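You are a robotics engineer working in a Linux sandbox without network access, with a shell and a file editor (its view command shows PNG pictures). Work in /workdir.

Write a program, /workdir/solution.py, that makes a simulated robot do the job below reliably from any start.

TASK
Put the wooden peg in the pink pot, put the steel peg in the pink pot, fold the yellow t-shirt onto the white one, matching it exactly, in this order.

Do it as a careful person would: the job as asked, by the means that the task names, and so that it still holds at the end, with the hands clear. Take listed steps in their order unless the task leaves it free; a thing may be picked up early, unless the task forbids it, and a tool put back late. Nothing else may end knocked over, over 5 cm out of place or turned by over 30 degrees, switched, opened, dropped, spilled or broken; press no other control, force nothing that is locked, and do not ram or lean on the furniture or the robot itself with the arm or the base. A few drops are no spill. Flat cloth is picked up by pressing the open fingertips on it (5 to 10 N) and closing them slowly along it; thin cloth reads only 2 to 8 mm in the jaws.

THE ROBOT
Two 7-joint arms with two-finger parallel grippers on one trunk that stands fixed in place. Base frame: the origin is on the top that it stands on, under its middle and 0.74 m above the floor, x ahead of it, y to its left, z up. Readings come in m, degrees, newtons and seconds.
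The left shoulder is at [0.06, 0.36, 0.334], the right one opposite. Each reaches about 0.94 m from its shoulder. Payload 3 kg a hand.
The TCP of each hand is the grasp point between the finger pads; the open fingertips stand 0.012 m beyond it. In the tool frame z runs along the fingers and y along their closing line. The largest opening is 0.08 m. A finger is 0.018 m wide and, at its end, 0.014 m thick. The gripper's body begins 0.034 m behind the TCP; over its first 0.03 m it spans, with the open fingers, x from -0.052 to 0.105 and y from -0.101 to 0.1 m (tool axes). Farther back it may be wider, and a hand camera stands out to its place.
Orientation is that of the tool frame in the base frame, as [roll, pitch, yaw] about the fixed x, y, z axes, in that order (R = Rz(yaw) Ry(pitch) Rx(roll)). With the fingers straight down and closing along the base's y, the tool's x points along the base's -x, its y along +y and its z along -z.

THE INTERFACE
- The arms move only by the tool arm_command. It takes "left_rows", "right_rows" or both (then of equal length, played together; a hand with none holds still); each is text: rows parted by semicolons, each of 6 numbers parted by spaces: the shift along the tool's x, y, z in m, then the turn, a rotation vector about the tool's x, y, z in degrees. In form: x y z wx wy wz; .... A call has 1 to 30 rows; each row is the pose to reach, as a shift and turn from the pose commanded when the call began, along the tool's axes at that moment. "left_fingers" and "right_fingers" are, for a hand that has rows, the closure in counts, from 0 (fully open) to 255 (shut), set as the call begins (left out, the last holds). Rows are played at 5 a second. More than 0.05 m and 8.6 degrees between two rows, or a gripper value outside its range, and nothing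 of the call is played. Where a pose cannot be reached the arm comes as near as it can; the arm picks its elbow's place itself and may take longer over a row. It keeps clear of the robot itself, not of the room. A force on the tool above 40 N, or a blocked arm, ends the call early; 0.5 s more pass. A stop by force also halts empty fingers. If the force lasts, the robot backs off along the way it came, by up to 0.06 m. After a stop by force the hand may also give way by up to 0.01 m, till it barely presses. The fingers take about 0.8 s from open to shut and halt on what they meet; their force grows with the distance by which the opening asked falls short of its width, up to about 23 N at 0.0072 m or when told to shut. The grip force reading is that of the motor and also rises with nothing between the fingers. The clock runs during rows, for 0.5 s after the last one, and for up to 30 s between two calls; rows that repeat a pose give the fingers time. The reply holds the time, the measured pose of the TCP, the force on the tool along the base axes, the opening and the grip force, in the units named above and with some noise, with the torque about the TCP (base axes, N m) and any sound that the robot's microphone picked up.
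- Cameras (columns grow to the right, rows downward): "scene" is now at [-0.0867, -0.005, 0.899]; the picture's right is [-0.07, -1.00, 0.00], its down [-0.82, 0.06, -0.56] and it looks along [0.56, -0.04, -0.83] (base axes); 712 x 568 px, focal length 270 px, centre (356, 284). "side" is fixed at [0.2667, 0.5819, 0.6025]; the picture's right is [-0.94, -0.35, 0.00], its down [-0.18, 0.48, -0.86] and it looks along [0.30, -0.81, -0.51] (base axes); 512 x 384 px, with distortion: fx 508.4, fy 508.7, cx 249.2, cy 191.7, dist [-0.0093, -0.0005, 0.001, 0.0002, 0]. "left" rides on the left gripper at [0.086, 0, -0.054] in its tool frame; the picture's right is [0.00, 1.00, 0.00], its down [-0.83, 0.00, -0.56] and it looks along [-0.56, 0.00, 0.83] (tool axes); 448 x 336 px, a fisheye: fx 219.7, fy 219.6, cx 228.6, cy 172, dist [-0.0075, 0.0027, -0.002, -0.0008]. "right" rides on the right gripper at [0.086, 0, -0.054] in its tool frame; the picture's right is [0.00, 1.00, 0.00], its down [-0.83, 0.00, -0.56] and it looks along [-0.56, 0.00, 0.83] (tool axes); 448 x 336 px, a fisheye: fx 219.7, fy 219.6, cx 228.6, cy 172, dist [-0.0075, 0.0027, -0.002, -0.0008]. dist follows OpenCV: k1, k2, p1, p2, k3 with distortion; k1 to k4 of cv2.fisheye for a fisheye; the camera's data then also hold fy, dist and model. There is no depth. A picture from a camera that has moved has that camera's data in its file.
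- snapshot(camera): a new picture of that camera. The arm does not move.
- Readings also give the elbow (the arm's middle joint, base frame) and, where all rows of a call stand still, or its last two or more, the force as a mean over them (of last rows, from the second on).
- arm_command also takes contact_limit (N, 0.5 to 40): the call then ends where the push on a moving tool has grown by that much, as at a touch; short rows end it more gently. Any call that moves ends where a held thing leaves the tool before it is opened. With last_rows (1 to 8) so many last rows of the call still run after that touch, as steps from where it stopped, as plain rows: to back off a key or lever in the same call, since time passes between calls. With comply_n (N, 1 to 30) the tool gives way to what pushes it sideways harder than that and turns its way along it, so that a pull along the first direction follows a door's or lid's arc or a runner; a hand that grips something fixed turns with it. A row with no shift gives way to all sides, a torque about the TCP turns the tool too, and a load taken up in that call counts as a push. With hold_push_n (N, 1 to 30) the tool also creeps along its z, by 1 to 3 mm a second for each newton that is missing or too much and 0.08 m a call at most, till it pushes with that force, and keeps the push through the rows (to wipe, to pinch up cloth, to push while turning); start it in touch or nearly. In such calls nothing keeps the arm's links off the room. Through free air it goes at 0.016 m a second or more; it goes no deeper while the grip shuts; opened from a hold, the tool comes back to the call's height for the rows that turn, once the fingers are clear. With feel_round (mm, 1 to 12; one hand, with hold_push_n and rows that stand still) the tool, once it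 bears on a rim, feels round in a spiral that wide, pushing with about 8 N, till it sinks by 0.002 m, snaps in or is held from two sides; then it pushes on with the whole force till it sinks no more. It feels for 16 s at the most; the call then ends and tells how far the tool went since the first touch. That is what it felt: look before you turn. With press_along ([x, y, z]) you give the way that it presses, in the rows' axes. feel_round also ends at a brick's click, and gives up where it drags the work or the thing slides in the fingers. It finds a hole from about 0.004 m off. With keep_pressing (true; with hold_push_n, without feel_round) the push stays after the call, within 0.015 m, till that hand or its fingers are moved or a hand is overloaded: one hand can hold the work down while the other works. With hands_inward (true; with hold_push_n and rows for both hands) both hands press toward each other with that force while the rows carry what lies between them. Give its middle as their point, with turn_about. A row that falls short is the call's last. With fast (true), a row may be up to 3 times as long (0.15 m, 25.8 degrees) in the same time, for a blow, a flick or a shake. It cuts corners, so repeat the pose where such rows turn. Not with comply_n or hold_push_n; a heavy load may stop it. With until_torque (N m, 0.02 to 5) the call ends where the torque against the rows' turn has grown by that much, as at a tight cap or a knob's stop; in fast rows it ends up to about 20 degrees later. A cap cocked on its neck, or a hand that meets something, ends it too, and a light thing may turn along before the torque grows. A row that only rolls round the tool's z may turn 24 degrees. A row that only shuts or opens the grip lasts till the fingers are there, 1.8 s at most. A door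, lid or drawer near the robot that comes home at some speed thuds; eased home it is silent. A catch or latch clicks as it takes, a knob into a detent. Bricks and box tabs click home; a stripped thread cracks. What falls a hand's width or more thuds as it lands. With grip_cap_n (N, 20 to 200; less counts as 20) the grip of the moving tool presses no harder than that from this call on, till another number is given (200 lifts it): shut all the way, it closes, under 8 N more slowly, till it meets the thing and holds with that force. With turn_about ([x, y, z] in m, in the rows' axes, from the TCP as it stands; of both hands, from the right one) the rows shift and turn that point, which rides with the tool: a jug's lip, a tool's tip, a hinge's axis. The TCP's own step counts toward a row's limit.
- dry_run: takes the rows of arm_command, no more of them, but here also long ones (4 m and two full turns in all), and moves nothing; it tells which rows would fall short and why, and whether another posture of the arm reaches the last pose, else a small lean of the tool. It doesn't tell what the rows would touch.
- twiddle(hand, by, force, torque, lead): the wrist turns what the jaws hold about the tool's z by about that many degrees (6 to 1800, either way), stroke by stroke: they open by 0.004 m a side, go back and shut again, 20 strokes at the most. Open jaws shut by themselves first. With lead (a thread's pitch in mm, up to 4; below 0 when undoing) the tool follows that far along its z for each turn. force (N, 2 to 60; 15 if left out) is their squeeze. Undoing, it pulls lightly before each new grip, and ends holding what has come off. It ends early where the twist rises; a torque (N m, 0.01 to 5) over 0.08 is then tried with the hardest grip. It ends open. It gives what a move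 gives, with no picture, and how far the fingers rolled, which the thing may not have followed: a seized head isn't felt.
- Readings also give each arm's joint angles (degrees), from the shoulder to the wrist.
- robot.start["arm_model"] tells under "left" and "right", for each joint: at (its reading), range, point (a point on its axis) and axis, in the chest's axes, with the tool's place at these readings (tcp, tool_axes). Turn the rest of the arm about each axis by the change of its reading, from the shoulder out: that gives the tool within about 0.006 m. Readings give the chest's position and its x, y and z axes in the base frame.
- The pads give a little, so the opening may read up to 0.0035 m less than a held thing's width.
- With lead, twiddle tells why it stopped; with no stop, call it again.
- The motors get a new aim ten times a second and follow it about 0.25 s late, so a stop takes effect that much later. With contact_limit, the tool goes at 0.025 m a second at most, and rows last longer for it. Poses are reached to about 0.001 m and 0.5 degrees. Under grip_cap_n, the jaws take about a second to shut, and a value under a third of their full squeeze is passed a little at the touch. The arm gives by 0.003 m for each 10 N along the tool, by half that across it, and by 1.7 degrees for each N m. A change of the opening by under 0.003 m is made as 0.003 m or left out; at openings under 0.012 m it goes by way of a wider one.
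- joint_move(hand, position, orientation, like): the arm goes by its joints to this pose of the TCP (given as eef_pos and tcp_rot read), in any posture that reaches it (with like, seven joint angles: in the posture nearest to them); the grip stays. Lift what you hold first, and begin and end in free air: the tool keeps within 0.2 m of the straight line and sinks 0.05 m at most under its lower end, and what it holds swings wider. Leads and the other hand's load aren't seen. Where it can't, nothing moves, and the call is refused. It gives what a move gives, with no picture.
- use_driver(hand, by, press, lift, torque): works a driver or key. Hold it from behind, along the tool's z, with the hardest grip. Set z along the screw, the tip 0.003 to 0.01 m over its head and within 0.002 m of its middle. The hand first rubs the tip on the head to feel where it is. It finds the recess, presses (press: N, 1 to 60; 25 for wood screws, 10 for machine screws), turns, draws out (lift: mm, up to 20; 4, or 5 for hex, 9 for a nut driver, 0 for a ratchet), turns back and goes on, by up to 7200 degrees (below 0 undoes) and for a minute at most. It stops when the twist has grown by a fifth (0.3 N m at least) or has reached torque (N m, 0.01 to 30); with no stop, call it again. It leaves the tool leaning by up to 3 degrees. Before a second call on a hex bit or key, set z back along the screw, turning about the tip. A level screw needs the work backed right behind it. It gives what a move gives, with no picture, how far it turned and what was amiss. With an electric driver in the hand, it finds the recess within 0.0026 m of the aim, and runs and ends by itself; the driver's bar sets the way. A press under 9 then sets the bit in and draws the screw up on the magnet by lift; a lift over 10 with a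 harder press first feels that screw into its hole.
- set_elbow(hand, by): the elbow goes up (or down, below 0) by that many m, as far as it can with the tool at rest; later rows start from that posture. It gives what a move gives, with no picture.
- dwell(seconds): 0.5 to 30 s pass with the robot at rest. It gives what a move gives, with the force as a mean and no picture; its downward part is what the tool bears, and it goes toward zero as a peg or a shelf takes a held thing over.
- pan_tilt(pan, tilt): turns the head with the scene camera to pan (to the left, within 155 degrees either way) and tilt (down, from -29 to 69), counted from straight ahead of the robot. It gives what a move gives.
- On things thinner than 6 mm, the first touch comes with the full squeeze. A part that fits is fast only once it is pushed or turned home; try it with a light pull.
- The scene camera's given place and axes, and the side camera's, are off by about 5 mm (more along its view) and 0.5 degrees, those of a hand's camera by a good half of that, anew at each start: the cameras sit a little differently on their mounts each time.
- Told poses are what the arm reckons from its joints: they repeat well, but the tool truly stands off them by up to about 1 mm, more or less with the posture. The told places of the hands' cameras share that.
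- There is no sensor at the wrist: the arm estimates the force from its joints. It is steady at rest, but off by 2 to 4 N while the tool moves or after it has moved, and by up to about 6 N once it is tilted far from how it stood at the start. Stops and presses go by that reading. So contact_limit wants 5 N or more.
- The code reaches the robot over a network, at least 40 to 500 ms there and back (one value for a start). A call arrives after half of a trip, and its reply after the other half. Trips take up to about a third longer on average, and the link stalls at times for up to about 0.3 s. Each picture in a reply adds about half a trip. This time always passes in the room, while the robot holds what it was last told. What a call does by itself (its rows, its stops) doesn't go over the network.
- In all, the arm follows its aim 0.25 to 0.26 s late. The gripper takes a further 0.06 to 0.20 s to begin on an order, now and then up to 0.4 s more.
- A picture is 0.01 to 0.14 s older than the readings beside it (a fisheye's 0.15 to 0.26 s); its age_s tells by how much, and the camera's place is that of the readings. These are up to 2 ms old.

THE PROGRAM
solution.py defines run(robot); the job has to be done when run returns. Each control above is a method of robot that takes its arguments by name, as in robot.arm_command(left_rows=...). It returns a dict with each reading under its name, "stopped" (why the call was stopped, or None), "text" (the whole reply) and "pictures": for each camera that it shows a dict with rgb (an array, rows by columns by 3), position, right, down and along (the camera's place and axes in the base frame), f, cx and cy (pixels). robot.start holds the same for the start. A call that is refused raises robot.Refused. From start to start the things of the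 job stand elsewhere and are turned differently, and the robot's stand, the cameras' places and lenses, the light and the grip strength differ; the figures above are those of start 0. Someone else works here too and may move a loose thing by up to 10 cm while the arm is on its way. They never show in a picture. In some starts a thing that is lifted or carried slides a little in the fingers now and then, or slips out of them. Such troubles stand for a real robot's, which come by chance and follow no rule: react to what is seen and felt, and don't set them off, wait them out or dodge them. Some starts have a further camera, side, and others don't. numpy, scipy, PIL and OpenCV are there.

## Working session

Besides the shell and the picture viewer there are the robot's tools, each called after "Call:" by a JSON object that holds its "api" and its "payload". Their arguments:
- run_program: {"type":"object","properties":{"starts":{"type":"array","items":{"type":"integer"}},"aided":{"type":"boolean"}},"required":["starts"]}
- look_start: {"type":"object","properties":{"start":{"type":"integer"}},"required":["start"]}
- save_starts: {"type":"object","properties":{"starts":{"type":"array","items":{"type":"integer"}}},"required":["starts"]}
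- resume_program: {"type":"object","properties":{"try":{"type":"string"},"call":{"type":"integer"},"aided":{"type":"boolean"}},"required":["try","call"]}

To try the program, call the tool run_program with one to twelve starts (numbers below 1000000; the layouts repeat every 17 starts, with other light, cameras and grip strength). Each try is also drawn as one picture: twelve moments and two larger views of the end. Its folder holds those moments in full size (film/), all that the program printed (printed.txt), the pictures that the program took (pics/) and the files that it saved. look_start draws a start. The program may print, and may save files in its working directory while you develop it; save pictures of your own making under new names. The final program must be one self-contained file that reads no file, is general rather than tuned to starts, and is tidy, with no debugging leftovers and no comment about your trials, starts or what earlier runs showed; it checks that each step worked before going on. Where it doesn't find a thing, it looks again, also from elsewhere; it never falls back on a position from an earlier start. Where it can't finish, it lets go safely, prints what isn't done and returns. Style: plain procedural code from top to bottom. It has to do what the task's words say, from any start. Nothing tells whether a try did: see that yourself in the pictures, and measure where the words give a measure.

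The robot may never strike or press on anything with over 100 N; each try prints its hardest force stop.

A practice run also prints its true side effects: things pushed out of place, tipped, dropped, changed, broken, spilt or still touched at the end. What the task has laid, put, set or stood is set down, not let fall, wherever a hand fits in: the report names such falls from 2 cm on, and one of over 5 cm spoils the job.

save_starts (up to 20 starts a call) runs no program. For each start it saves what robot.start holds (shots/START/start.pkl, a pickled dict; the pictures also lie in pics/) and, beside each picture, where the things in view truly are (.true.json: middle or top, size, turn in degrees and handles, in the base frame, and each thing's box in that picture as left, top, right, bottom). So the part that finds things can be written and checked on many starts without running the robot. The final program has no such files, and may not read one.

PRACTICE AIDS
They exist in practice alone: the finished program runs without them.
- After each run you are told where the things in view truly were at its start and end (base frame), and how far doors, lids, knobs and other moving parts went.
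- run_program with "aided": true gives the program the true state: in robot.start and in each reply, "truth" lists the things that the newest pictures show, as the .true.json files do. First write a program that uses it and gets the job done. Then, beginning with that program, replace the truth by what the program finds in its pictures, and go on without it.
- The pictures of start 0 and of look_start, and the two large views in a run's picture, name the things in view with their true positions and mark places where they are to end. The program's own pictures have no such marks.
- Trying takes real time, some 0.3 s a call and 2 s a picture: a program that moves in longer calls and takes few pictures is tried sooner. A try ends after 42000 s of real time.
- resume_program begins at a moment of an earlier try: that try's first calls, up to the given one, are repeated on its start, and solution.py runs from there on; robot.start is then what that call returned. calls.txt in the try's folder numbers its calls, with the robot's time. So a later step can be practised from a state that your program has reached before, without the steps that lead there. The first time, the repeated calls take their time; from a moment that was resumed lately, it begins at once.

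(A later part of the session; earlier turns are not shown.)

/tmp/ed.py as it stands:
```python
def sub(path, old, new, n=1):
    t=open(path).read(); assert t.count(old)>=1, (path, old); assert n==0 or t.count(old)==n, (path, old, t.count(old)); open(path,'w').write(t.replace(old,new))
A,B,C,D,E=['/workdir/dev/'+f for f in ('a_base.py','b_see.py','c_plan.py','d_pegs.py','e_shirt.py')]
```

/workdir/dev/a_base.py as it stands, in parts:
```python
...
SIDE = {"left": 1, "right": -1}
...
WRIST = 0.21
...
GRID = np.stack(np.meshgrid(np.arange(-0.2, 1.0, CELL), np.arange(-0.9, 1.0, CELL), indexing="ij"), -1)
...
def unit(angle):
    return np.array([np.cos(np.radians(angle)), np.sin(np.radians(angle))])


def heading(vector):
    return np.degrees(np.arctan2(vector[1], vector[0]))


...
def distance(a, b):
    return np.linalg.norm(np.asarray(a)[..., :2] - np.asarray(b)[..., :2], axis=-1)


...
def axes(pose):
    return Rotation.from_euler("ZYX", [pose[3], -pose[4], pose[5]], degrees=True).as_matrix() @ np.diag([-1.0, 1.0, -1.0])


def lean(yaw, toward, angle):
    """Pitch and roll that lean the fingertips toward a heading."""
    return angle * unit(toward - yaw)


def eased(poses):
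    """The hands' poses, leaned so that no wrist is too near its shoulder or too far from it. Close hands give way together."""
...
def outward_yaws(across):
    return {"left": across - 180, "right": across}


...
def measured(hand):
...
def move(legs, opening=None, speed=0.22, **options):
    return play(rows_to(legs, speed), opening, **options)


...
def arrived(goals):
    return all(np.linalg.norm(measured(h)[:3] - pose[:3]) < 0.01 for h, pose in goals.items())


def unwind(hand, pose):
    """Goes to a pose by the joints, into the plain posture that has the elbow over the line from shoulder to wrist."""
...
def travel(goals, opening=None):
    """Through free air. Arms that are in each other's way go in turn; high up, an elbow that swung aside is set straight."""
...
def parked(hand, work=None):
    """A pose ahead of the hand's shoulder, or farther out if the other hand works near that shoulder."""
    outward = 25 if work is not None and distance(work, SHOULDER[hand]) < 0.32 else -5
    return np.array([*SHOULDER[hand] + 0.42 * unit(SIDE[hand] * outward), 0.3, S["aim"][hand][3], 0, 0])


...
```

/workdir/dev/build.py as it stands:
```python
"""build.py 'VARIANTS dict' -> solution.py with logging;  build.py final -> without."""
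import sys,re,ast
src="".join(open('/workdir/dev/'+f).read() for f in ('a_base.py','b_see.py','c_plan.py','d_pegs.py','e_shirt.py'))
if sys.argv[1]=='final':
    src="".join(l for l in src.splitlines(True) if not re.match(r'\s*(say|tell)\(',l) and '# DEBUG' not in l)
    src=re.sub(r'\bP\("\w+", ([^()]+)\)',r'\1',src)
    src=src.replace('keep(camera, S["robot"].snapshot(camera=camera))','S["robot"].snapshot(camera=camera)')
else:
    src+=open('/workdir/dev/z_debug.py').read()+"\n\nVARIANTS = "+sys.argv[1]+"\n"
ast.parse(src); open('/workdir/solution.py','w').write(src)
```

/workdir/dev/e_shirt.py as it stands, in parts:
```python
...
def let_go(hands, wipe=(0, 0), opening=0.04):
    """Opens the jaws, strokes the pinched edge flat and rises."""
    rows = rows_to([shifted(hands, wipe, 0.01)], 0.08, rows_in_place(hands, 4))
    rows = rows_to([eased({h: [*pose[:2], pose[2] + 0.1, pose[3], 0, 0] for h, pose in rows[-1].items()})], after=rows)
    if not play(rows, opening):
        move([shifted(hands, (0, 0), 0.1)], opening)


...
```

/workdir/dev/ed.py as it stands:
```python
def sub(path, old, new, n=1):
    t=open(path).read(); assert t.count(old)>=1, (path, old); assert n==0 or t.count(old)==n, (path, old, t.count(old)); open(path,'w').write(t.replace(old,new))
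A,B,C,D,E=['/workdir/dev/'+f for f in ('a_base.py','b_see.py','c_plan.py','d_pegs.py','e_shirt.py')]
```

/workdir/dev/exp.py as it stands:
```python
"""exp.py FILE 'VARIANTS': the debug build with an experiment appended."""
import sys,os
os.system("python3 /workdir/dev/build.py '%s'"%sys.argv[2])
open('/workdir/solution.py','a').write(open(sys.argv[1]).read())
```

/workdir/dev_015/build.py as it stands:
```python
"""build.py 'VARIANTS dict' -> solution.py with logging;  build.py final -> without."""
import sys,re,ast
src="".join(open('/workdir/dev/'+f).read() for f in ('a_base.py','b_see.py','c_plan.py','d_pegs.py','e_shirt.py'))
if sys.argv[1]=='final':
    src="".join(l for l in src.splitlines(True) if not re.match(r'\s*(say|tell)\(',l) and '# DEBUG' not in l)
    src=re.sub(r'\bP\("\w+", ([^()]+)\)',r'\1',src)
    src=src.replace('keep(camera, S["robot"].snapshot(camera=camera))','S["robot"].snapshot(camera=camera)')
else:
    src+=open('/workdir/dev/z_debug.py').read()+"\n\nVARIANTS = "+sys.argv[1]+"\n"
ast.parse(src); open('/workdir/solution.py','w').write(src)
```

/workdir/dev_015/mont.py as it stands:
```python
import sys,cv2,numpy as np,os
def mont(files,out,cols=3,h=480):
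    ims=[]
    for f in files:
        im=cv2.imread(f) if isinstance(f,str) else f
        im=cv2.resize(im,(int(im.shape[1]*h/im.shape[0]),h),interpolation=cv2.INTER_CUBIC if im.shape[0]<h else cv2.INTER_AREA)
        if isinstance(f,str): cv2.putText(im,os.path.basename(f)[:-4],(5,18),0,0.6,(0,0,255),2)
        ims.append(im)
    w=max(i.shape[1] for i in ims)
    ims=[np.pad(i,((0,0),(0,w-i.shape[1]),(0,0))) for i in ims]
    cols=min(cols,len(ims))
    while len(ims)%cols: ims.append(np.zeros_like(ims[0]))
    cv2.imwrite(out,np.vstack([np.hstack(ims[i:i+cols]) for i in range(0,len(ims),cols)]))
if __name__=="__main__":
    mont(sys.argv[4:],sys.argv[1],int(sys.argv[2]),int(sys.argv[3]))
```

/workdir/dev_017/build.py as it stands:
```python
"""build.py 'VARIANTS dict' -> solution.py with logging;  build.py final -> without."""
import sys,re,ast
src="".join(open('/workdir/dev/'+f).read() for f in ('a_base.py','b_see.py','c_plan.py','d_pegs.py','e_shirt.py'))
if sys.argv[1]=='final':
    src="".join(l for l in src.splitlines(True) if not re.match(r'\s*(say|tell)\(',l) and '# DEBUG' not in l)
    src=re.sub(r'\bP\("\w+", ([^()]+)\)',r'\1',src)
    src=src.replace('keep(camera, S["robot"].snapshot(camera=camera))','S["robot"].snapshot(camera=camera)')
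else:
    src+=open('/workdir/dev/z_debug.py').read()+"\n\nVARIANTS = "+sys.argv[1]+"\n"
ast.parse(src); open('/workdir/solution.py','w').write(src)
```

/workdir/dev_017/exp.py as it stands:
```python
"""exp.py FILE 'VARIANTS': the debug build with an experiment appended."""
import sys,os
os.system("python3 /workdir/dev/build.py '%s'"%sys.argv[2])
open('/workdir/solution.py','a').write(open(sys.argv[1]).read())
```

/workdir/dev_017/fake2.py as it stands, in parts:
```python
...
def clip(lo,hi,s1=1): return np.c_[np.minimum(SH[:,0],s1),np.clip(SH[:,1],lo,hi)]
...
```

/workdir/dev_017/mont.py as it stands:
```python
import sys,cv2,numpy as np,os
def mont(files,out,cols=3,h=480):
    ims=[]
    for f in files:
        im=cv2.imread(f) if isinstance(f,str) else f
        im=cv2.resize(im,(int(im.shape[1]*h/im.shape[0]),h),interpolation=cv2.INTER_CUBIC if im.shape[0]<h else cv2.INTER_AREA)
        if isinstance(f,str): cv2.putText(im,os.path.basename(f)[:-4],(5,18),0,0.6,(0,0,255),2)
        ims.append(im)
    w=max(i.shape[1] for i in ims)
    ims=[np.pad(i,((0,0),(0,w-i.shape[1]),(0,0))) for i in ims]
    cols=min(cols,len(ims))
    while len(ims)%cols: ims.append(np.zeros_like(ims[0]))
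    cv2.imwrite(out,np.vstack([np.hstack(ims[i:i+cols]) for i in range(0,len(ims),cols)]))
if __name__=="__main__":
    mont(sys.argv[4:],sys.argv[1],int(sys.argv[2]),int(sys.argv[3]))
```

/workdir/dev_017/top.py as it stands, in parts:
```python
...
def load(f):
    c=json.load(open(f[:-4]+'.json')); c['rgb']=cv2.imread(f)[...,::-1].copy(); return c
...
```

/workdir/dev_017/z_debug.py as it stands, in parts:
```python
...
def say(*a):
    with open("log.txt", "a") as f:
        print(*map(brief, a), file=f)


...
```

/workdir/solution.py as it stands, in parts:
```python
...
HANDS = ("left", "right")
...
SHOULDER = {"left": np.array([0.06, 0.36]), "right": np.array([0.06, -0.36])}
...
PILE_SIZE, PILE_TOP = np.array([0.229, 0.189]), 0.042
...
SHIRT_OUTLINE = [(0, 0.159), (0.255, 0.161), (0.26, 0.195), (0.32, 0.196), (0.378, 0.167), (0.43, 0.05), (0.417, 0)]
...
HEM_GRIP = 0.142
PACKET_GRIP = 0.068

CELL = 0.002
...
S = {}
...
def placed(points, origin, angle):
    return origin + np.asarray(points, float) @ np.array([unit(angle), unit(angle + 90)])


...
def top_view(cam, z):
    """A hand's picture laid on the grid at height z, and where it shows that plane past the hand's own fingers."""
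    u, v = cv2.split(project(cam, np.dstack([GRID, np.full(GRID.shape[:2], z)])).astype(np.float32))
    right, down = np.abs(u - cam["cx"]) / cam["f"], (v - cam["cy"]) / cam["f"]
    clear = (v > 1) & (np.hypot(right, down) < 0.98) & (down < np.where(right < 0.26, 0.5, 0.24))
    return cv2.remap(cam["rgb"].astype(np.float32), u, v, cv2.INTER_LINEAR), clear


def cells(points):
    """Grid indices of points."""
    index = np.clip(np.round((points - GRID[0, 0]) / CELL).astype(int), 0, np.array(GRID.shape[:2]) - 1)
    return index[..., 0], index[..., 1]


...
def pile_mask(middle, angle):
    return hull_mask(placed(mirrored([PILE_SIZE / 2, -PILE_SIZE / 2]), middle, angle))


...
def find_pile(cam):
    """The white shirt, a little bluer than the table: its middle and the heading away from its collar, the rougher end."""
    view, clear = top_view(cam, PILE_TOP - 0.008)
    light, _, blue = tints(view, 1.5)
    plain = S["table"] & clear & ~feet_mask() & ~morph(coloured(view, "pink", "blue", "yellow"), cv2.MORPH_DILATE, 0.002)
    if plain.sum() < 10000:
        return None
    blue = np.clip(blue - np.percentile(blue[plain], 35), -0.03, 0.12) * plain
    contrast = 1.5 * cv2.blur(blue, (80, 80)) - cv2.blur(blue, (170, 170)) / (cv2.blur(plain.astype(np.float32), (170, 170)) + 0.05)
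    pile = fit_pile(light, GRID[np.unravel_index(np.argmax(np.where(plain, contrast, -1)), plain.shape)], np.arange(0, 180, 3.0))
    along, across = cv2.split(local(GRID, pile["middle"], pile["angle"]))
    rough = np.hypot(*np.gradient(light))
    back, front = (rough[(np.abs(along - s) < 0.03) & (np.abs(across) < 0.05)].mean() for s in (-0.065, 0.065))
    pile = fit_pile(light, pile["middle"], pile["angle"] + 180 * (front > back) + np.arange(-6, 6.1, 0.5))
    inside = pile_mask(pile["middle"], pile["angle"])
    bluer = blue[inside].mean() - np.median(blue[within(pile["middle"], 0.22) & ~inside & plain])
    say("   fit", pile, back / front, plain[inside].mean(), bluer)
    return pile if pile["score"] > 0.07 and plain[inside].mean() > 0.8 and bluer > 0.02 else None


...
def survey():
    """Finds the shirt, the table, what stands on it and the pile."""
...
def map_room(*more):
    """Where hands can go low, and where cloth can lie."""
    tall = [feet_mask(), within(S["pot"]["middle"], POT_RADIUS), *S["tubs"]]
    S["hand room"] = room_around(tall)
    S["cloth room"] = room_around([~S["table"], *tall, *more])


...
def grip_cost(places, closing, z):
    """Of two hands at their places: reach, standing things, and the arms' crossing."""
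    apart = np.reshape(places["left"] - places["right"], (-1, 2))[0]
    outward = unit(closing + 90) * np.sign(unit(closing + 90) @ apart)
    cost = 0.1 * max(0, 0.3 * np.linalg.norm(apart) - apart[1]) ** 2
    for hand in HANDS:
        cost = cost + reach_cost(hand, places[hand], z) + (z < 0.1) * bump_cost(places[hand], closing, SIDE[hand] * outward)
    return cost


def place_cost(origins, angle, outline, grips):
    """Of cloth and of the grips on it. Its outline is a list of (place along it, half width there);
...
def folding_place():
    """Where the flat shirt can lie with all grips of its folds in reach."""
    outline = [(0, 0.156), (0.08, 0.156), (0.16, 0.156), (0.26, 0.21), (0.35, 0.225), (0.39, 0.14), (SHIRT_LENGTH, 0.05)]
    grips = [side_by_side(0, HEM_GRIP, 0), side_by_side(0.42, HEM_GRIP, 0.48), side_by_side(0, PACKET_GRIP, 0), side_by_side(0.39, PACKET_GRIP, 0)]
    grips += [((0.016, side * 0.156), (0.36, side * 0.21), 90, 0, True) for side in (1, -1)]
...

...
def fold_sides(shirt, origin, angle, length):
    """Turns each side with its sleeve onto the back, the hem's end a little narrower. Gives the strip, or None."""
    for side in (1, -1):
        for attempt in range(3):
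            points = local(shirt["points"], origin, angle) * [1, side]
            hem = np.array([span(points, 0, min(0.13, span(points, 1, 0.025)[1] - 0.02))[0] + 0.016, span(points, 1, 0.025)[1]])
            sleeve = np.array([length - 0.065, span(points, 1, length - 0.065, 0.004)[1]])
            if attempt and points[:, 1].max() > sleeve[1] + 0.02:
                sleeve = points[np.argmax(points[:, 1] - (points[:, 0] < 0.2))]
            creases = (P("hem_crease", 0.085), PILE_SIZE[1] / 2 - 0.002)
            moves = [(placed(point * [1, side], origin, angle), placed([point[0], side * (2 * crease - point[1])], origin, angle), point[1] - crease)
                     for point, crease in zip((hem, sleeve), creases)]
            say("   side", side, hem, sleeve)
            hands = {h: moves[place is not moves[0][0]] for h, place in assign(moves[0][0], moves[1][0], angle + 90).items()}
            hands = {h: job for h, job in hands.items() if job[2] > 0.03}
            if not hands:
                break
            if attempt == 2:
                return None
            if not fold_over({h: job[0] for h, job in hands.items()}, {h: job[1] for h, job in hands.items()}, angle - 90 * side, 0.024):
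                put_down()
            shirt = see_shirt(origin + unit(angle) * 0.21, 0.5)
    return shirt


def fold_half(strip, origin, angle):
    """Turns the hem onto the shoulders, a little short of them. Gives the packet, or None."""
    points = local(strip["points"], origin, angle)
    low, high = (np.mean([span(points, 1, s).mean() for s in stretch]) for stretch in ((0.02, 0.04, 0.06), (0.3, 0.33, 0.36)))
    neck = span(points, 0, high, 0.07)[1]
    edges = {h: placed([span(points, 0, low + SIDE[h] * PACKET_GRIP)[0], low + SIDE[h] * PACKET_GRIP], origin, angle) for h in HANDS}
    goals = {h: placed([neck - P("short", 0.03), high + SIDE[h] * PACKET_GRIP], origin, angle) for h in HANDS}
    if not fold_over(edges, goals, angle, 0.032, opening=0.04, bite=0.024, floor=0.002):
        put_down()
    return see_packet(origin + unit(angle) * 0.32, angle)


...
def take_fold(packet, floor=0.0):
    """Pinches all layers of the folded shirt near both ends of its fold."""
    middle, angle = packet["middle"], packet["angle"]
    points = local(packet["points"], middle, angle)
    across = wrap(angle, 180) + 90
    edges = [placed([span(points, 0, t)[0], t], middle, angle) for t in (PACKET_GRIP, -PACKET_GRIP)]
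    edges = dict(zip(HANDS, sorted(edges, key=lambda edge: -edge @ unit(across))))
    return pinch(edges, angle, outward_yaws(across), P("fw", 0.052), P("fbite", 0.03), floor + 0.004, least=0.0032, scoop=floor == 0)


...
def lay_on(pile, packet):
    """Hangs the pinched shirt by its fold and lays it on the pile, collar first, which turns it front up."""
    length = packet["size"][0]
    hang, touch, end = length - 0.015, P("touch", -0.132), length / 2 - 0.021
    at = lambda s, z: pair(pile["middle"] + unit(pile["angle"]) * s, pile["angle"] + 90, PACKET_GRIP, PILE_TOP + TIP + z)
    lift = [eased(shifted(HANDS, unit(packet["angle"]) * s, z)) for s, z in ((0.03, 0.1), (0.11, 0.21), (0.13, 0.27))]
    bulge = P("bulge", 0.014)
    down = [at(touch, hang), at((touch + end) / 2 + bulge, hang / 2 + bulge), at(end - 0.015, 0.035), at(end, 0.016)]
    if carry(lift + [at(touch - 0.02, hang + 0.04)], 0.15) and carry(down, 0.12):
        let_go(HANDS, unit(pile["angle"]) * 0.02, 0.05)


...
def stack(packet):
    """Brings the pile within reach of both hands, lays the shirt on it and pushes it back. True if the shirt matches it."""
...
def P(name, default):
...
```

```bash
cd /workdir && python3 - <<'EOF'
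exec(open('/workdir/dev/ed.py').read())
sub(B,"bluer > 0.02 else","bluer > 0.025 else")
sub(C,"cost = 0.1 * max(0, 0.3 * np.linalg.norm(apart)","cost = 0.3 * max(0, 0.3 * np.linalg.norm(apart)")
sub(E,"least=0.0032, scoop=floor == 0)","least=0.0032)")
sub(E,'P("short", 0.03)','P("short", 0.023)')
sub(E,'(P("hem_crease", 0.085), PILE_SIZE[1] / 2 - 0.002)','(PILE_SIZE[1] / 2 - 0.008, PILE_SIZE[1] / 2)')
sub(E,'length / 2 - 0.021','length / 2 - 0.022')
sub(A,"PACKET_GRIP = 0.068","PACKET_GRIP = 0.071")
EOF
python3 dev/build.py '{}'; cat > dev/t18.py <<'EOF'
import sys,pickle,glob,json,os; sys.path[:0]=['/workdir','/workdir/dev']
runs=[os.path.abspath(r) for r in sys.argv[1:]]
os.chdir('/tmp')
import solution as M
from solution import *
M.say=lambda *a:None
from mont import mont
ims=[]
for r in runs:
    cams=[pickle.load(open(f,'rb'))['cam'] for f in sorted(glob.glob(f'{r}/shot*.pkl'))[:2]]; it=iter(cams*3)
    M.travel=lambda *a:True; M.snap=lambda h: next(it)
    cs=survey(); S['pot']=[p for p in map(find_pot,cs) if p][0]
    map_room(pile_mask(S["pile"]["middle"], S["pile"]["angle"]))
    got={}
    bp=M.best_place
    def spy(angles,outline,grips,*a): got.update(outline=outline,grips=grips); return bp(angles,outline,grips,*a)
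    M.best_place=spy; o,a=folding_place(); M.best_place=bp
    print(r[-12:],o.round(3),a,'outline',[round(float(place_cost(o,a,[x],[])),4) for x in got['outline']],'grips',[round(float(place_cost(o,a,[],[g])),4) for g in got['grips']])
    if r[-3:] in('151','134','100'):
      for an in range(-60,91,10):
        o2,_=bp([an],got['outline'],got['grips']); print('   ',an,o2.round(2),round(float(place_cost(o2,an,got['outline'],got['grips'])),4))
    v=top_view(cams[0],0)[0][...,::-1].astype(np.uint8).copy()
    cv2.drawContours(v,cv2.findContours((S['cloth room']>0).astype(np.uint8),1,1)[0],-1,(0,0,255),1)
    pts=SHIRT_OUTLINE+[(s,-t) for s,t in SHIRT_OUTLINE[::-1]]
    cv2.polylines(v,[np.stack(cells(placed(pts,o,a))[::-1],-1).astype(np.int32)],True,(0,160,0),2)
    for h in HANDS:
        for rr in (0.345,0.76): cv2.circle(v,tuple(map(int,cells(SHOULDER[h])[::-1])),int(rr/CELL),(255,0,0),1)
    ims.append(np.ascontiguousarray(v[::-1,::-1][100:560,100:700]))
mont(ims,'/workdir/v/m.png',2,600)
EOF
python3 dev/t18.py runs/018_start151 runs/015_start134 runs/018_start144 runs/018_start154
```

```text
018_start151 [0.22 0.  ] 45.0 outline [0.0, 0.0, 0.0, 0.0, 0.0043, 0.0, 0.0002] grips [0.0177, 0.0072, 0.0024, 0.0014, 0.0159, 0.0006]
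    -60 [0.22 0.27] 0.1583
    -50 [0.23 0.29] 0.1465
    -40 [0.21 0.27] 0.1484
    -30 [0.2  0.25] 0.1694
    -20 [0.19 0.22] 0.2215
    -10 [0.18 0.18] 0.2851
    0 [0.18 0.14] 0.2702
    10 [0.19 0.1 ] 0.2501
    20 [0.16 0.05] 0.1713
    30 [0.17 0.02] 0.096
    40 [0.2  0.01] 0.0537
    50 [ 0.24 -0.02] 0.0518
    60 [ 0.27 -0.04] 0.0832
    70 [ 0.32 -0.07] 0.1457
    80 [ 0.34 -0.08] 0.2085
    90 [ 0.37 -0.09] 0.2529
015_start134 [0.22 0.  ] 45.0 outline [0.0, 0.0, 0.0, 0.0009, 0.0077, 0.0, 0.0] grips [0.0177, 0.0072, 0.0022, 0.0014, 0.0164, 0.0006]
    -60 [0.2  0.26] 0.176
    -50 [0.21 0.29] 0.1684
    -40 [0.2  0.28] 0.1706
    -30 [0.19 0.25] 0.1897
    -20 [0.18 0.22] 0.2425
    -10 [0.19 0.22] 0.3023
    0 [0.18 0.15] 0.2967
    10 [0.18 0.1 ] 0.2833
    20 [0.16 0.05] 0.1925
    30 [0.16 0.03] 0.1067
    40 [0.19 0.01] 0.0596
    50 [ 0.24 -0.02] 0.0565
    60 [ 0.26 -0.04] 0.084
    70 [ 0.3  -0.05] 0.1538
    80 [ 0.33 -0.08] 0.2215
    90 [ 0.36 -0.08] 0.2759
018_start144 [ 0.27 -0.05] 27.0 outline [0.0, 0.0, 0.0, 0.0, 0.0, 0.0, 0.0] grips [0.0039, 0.0008, 0.0013, 0.0006, 0.0003, 0.0031]
018_start154 [ 0.26 -0.07] 39.0 outline [0.0, 0.0, 0.0001, 0.0, 0.0, 0.0, 0.0] grips [0.0019, 0.0011, 0.0014, 0.0007, 0.0011, 0.0013]
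```

View /workdir/v/m.png

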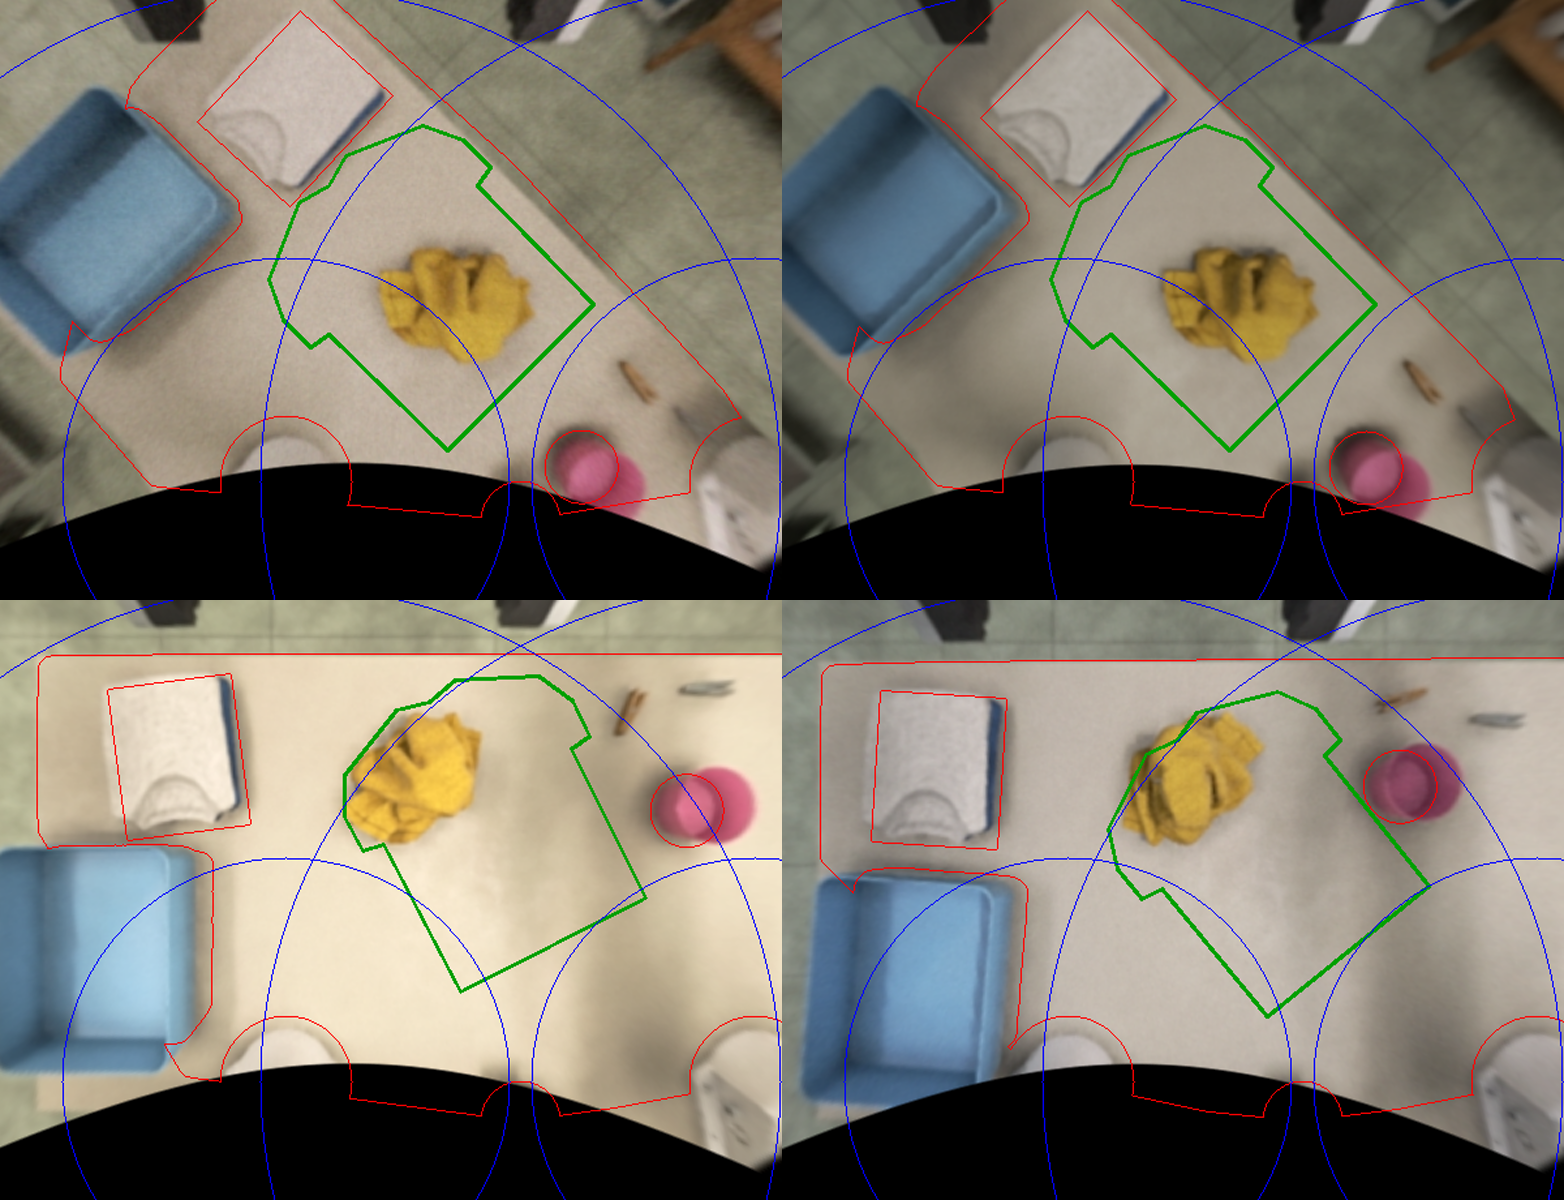

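```bash
cd /workdir && cat > dev/k2.py <<'EOF'


def eased2(poses, share, near):
    leaned = {h: np.array(pose, float) for h, pose in poses.items()}
    for hand, pose in poses.items():
        wrist = distance(pose[:3] - WRIST * axes(pose)[:, 2], SHOULDER[hand])
        excess = wrist - np.clip(wrist, near, 0.76 - max(0, pose[2] - 0.15) ** 2)
        angle = np.degrees(np.arcsin(np.clip(excess / WRIST, -0.45, 0.6)))
        for h in poses:
            if h == hand or excess < 0 and distance(poses[h], pose) < 0.2:
                leaned[h][4:] += lean(poses[h][3], heading(pose[:2] - SHOULDER[hand]), angle * (1 if h == hand else share))
    return leaned


def run(robot):
    S.update(robot=robot, reply=robot.start, moving=[], away=None, table=np.ones(GRID.shape[:2], bool))
    S["aim"] = {hand: measured(hand) for hand in HANDS}
    say("in pot?")
    for origin, angle in P("places", []):
        origin = np.array(origin)
        for grip, share, near, bow, splay in P("ways", []):
            def at(s, z, half=grip, t=0):
                poses = {h: np.array([*placed([s, SIDE[h] * half + t], origin, angle), z, yaw, 0, 0]) for h, yaw in outward_yaws(angle + 90).items()}
                poses["right"][4] += splay * (z > 0.03)
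                return poses
            travel(eased(at(0.02, 0.19, 0.14)), 0.04)
            for h in HANDS:
                unwind(h, S["aim"][h])
            move([at(0.02, 0.1), at(0.02, 0.028)])
            legs = []
            for part in np.linspace(0, 1, 14)[1:]:
                s, z = 0.02 + 0.36 * (1 - np.cos(np.pi * part)) / 2, 0.028 + 0.015 * part + 0.135 * np.sin(np.pi * part)
                room = max(0, 0.345 - distance(at(s, z)["left"], SHOULDER["left"]))
                legs.append(eased2(at(s, z, t=-bow * room), share, near))
            say("WAY", origin, angle, [grip, share, near, bow, splay])
            move(legs, speed=0.245)
            say("   ->", arrived(legs[-1]), S["reply"]["left_joint angles"], S["reply"]["right_joint angles"])
            let_go(HANDS, unit(angle) * 0.02)
            travel({"right": parked("right")})
            travel({"left": parked("left")})
EOF
python3 dev/exp.py dev/k2.py '{"all":{"places":[((0.21,-0.019),44),((0.229,-0.044),55)]},15:{"ways":[(0.068,1,0.345,0,0),(0.071,1,0.345,0,0)]},32:{"ways":[(0.071,2,0.345,0,0),(0.071,0,0.345,0,0)]},49:{"ways":[(0.071,1,0.345,1,0),(0.071,1,0.345,0.5,0)]},66:{"ways":[(0.071,1,0.325,0,0),(0.071,1,0.37,0,0)]},83:{"ways":[(0.071,1,0.345,0,6),(0.071,1,0.345,0,-6)]},100:{"ways":[(0.076,1,0.345,0,0),(0.071,1,0.3,0,0)]}}'
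```

```text
(no output)
```

Call:
{"api": "run_program", "payload": {"starts": [15,32,49,66,83,100], "aided": true}}

```text
start 15: the program ran to its end; ended at 111 s after 42 calls; force stops 0; side effects: none; picture: runs/019_start15/film.png
truly, at the start (base frame, m): wooden peg middle [0.219, -0.171, 0.008], turned 38.0 degrees; pink pot middle [0.083, -0.096, 0.025], turned 38.0 degrees; steel peg middle [0.151, -0.259, 0.008], turned 45.0 degrees; yellow t-shirt middle [0.338, 0.102, 0.032], its own corners (two of the hem, then the upper outer ends) [[0.397, 0.049, 0.001], [0.34, 0.094, 0.001], [0.372, 0.206, 0.001], [0.322, 0.009, 0.001]], the middle of its top edge [0.294, 0.177, 0.005], 20% lying open; folded white t-shirt middle [0.636, 0.349, 0.031], turned 46.0 degrees; folded blue t-shirt middle [0.634, 0.346, 0.01], turned 44.0 degrees
truly, at the end (base frame, m): wooden peg middle [0.219, -0.171, 0.008], turned 38.0 degrees; pink pot middle [0.083, -0.096, 0.025], turned 38.0 degrees; steel peg middle [0.151, -0.259, 0.008], turned 45.0 degrees; yellow t-shirt middle [0.338, 0.102, 0.032], its own corners (two of the hem, then the upper outer ends) [[0.397, 0.049, 0.001], [0.34, 0.094, 0.001], [0.372, 0.206, 0.001], [0.322, 0.009, 0.001]], the middle of its top edge [0.294, 0.177, 0.005], 20% lying open; folded white t-shirt middle [0.636, 0.349, 0.031], turned 46.0 degrees; folded blue t-shirt middle [0.634, 0.346, 0.01], turned 44.0 degrees; blue washing trug middle [0.457, 0.617, 0.043], turned -45.0 degrees

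start 32: the program ran to its end; ended at 117 s after 42 calls; force stops 0; side effects: none; picture: runs/019_start32/film.png
truly, at the start (base frame, m): wooden peg middle [0.219, -0.171, 0.008], turned 38.0 degrees; pink pot middle [0.083, -0.096, 0.025], turned 38.0 degrees; steel peg middle [0.151, -0.259, 0.008], turned 45.0 degrees; yellow t-shirt middle [0.338, 0.102, 0.032], its own corners (two of the hem, then the upper outer ends) [[0.397, 0.049, 0.001], [0.34, 0.094, 0.001], [0.372, 0.206, 0.001], [0.322, 0.009, 0.001]], the middle of its top edge [0.294, 0.177, 0.005], 20% lying open; folded white t-shirt middle [0.636, 0.349, 0.031], turned 46.0 degrees; folded blue t-shirt middle [0.634, 0.346, 0.01], turned 44.0 degrees
truly, at the end (base frame, m): wooden peg middle [0.219, -0.171, 0.008], turned 38.0 degrees; pink pot middle [0.083, -0.096, 0.025], turned 38.0 degrees; steel peg middle [0.151, -0.259, 0.008], turned 45.0 degrees; yellow t-shirt middle [0.338, 0.102, 0.032], its own corners (two of the hem, then the upper outer ends) [[0.397, 0.049, 0.001], [0.34, 0.094, 0.001], [0.372, 0.206, 0.001], [0.322, 0.009, 0.001]], the middle of its top edge [0.294, 0.177, 0.005], 20% lying open; folded white t-shirt middle [0.636, 0.349, 0.031], turned 46.0 degrees; folded blue t-shirt middle [0.634, 0.346, 0.01], turned 44.0 degrees; blue washing trug middle [0.457, 0.617, 0.043], turned -45.0 degrees

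start 49: the program ran to its end; ended at 108 s after 41 calls; force stops 0; side effects: none; picture: runs/019_start49/film.png
truly, at the start (base frame, m): wooden peg middle [0.219, -0.171, 0.008], turned 38.0 degrees; pink pot middle [0.083, -0.096, 0.025], turned 38.0 degrees; steel peg middle [0.151, -0.259, 0.008], turned 45.0 degrees; yellow t-shirt middle [0.338, 0.102, 0.032], its own corners (two of the hem, then the upper outer ends) [[0.397, 0.049, 0.001], [0.34, 0.094, 0.001], [0.372, 0.206, 0.001], [0.322, 0.009, 0.001]], the middle of its top edge [0.294, 0.177, 0.005], 20% lying open; folded white t-shirt middle [0.636, 0.349, 0.031], turned 46.0 degrees; folded blue t-shirt middle [0.634, 0.346, 0.01], turned 44.0 degrees
truly, at the end (base frame, m): wooden peg middle [0.219, -0.171, 0.008], turned 38.0 degrees; pink pot middle [0.083, -0.096, 0.025], turned 38.0 degrees; steel peg middle [0.151, -0.259, 0.008], turned 45.0 degrees; yellow t-shirt middle [0.338, 0.102, 0.032], its own corners (two of the hem, then the upper outer ends) [[0.397, 0.049, 0.001], [0.34, 0.094, 0.001], [0.372, 0.206, 0.001], [0.322, 0.009, 0.001]], the middle of its top edge [0.294, 0.177, 0.005], 20% lying open; folded white t-shirt middle [0.636, 0.349, 0.031], turned 46.0 degrees; folded blue t-shirt middle [0.634, 0.346, 0.01], turned 44.0 degrees; blue washing trug middle [0.457, 0.617, 0.043], turned -45.0 degrees

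start 66: the program ran to its end; ended at 116 s after 42 calls; force stops 0; side effects: none; picture: runs/019_start66/film.png
truly, at the start (base frame, m): wooden peg middle [0.219, -0.171, 0.008], turned 38.0 degrees; pink pot middle [0.083, -0.096, 0.025], turned 38.0 degrees; steel peg middle [0.151, -0.259, 0.008], turned 45.0 degrees; yellow t-shirt middle [0.338, 0.102, 0.032], its own corners (two of the hem, then the upper outer ends) [[0.397, 0.049, 0.001], [0.34, 0.094, 0.001], [0.372, 0.206, 0.001], [0.322, 0.009, 0.001]], the middle of its top edge [0.294, 0.177, 0.005], 20% lying open; folded white t-shirt middle [0.636, 0.349, 0.031], turned 46.0 degrees; folded blue t-shirt middle [0.634, 0.346, 0.01], turned 44.0 degrees
truly, at the end (base frame, m): wooden peg middle [0.219, -0.171, 0.008], turned 38.0 degrees; pink pot middle [0.083, -0.096, 0.025], turned 38.0 degrees; steel peg middle [0.151, -0.259, 0.008], turned 45.0 degrees; yellow t-shirt middle [0.338, 0.102, 0.032], its own corners (two of the hem, then the upper outer ends) [[0.397, 0.049, 0.001], [0.34, 0.094, 0.001], [0.372, 0.206, 0.001], [0.322, 0.009, 0.001]], the middle of its top edge [0.294, 0.177, 0.005], 20% lying open; folded white t-shirt middle [0.636, 0.349, 0.031], turned 46.0 degrees; folded blue t-shirt middle [0.634, 0.346, 0.01], turned 44.0 degrees; blue washing trug middle [0.457, 0.617, 0.043], turned -45.0 degrees

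start 83: the program ran to its end; ended at 103 s after 42 calls; force stops 0; side effects: none; picture: runs/019_start83/film.png
truly, at the start (base frame, m): wooden peg middle [0.219, -0.171, 0.008], turned 38.0 degrees; pink pot middle [0.083, -0.096, 0.025], turned 38.0 degrees; steel peg middle [0.151, -0.259, 0.008], turned 45.0 degrees; yellow t-shirt middle [0.338, 0.102, 0.032], its own corners (two of the hem, then the upper outer ends) [[0.397, 0.049, 0.001], [0.34, 0.094, 0.001], [0.372, 0.206, 0.001], [0.322, 0.009, 0.001]], the middle of its top edge [0.294, 0.177, 0.005], 20% lying open; folded white t-shirt middle [0.636, 0.349, 0.031], turned 46.0 degrees
truly, at the end (base frame, m): wooden peg middle [0.219, -0.171, 0.008], turned 38.0 degrees; pink pot middle [0.083, -0.096, 0.025], turned 38.0 degrees; steel peg middle [0.151, -0.259, 0.008], turned 45.0 degrees; yellow t-shirt middle [0.338, 0.102, 0.032], its own corners (two of the hem, then the upper outer ends) [[0.397, 0.049, 0.001], [0.34, 0.094, 0.001], [0.372, 0.206, 0.001], [0.322, 0.009, 0.001]], the middle of its top edge [0.294, 0.177, 0.005], 20% lying open; folded white t-shirt middle [0.636, 0.349, 0.031], turned 46.0 degrees; folded blue t-shirt middle [0.634, 0.346, 0.01], turned 44.0 degrees; blue washing trug middle [0.457, 0.617, 0.043], turned -45.0 degrees

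start 100: the program ran to its end; ended at 109 s after 40 calls; force stops 0; side effects: none; picture: runs/019_start100/film.png
truly, at the start (base frame, m): wooden peg middle [0.219, -0.171, 0.008], turned 38.0 degrees; pink pot middle [0.083, -0.096, 0.025], turned 38.0 degrees; steel peg middle [0.151, -0.259, 0.008], turned 45.0 degrees; yellow t-shirt middle [0.338, 0.102, 0.032], its own corners (two of the hem, then the upper outer ends) [[0.397, 0.049, 0.001], [0.34, 0.094, 0.001], [0.372, 0.206, 0.001], [0.322, 0.009, 0.001]], the middle of its top edge [0.294, 0.177, 0.005], 20% lying open
truly, at the end (base frame, m): wooden peg middle [0.219, -0.171, 0.008], turned 38.0 degrees; pink pot middle [0.083, -0.096, 0.025], turned 38.0 degrees; steel peg middle [0.151, -0.259, 0.008], turned 45.0 degrees; yellow t-shirt middle [0.338, 0.102, 0.032], its own corners (two of the hem, then the upper outer ends) [[0.397, 0.049, 0.001], [0.34, 0.094, 0.001], [0.372, 0.206, 0.001], [0.322, 0.009, 0.001]], the middle of its top edge [0.294, 0.177, 0.005], 20% lying open; folded white t-shirt middle [0.636, 0.349, 0.031], turned 46.0 degrees; folded blue t-shirt middle [0.634, 0.346, 0.01], turned 44.0 degrees; blue washing trug middle [0.457, 0.617, 0.043], turned -45.0 degrees
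```

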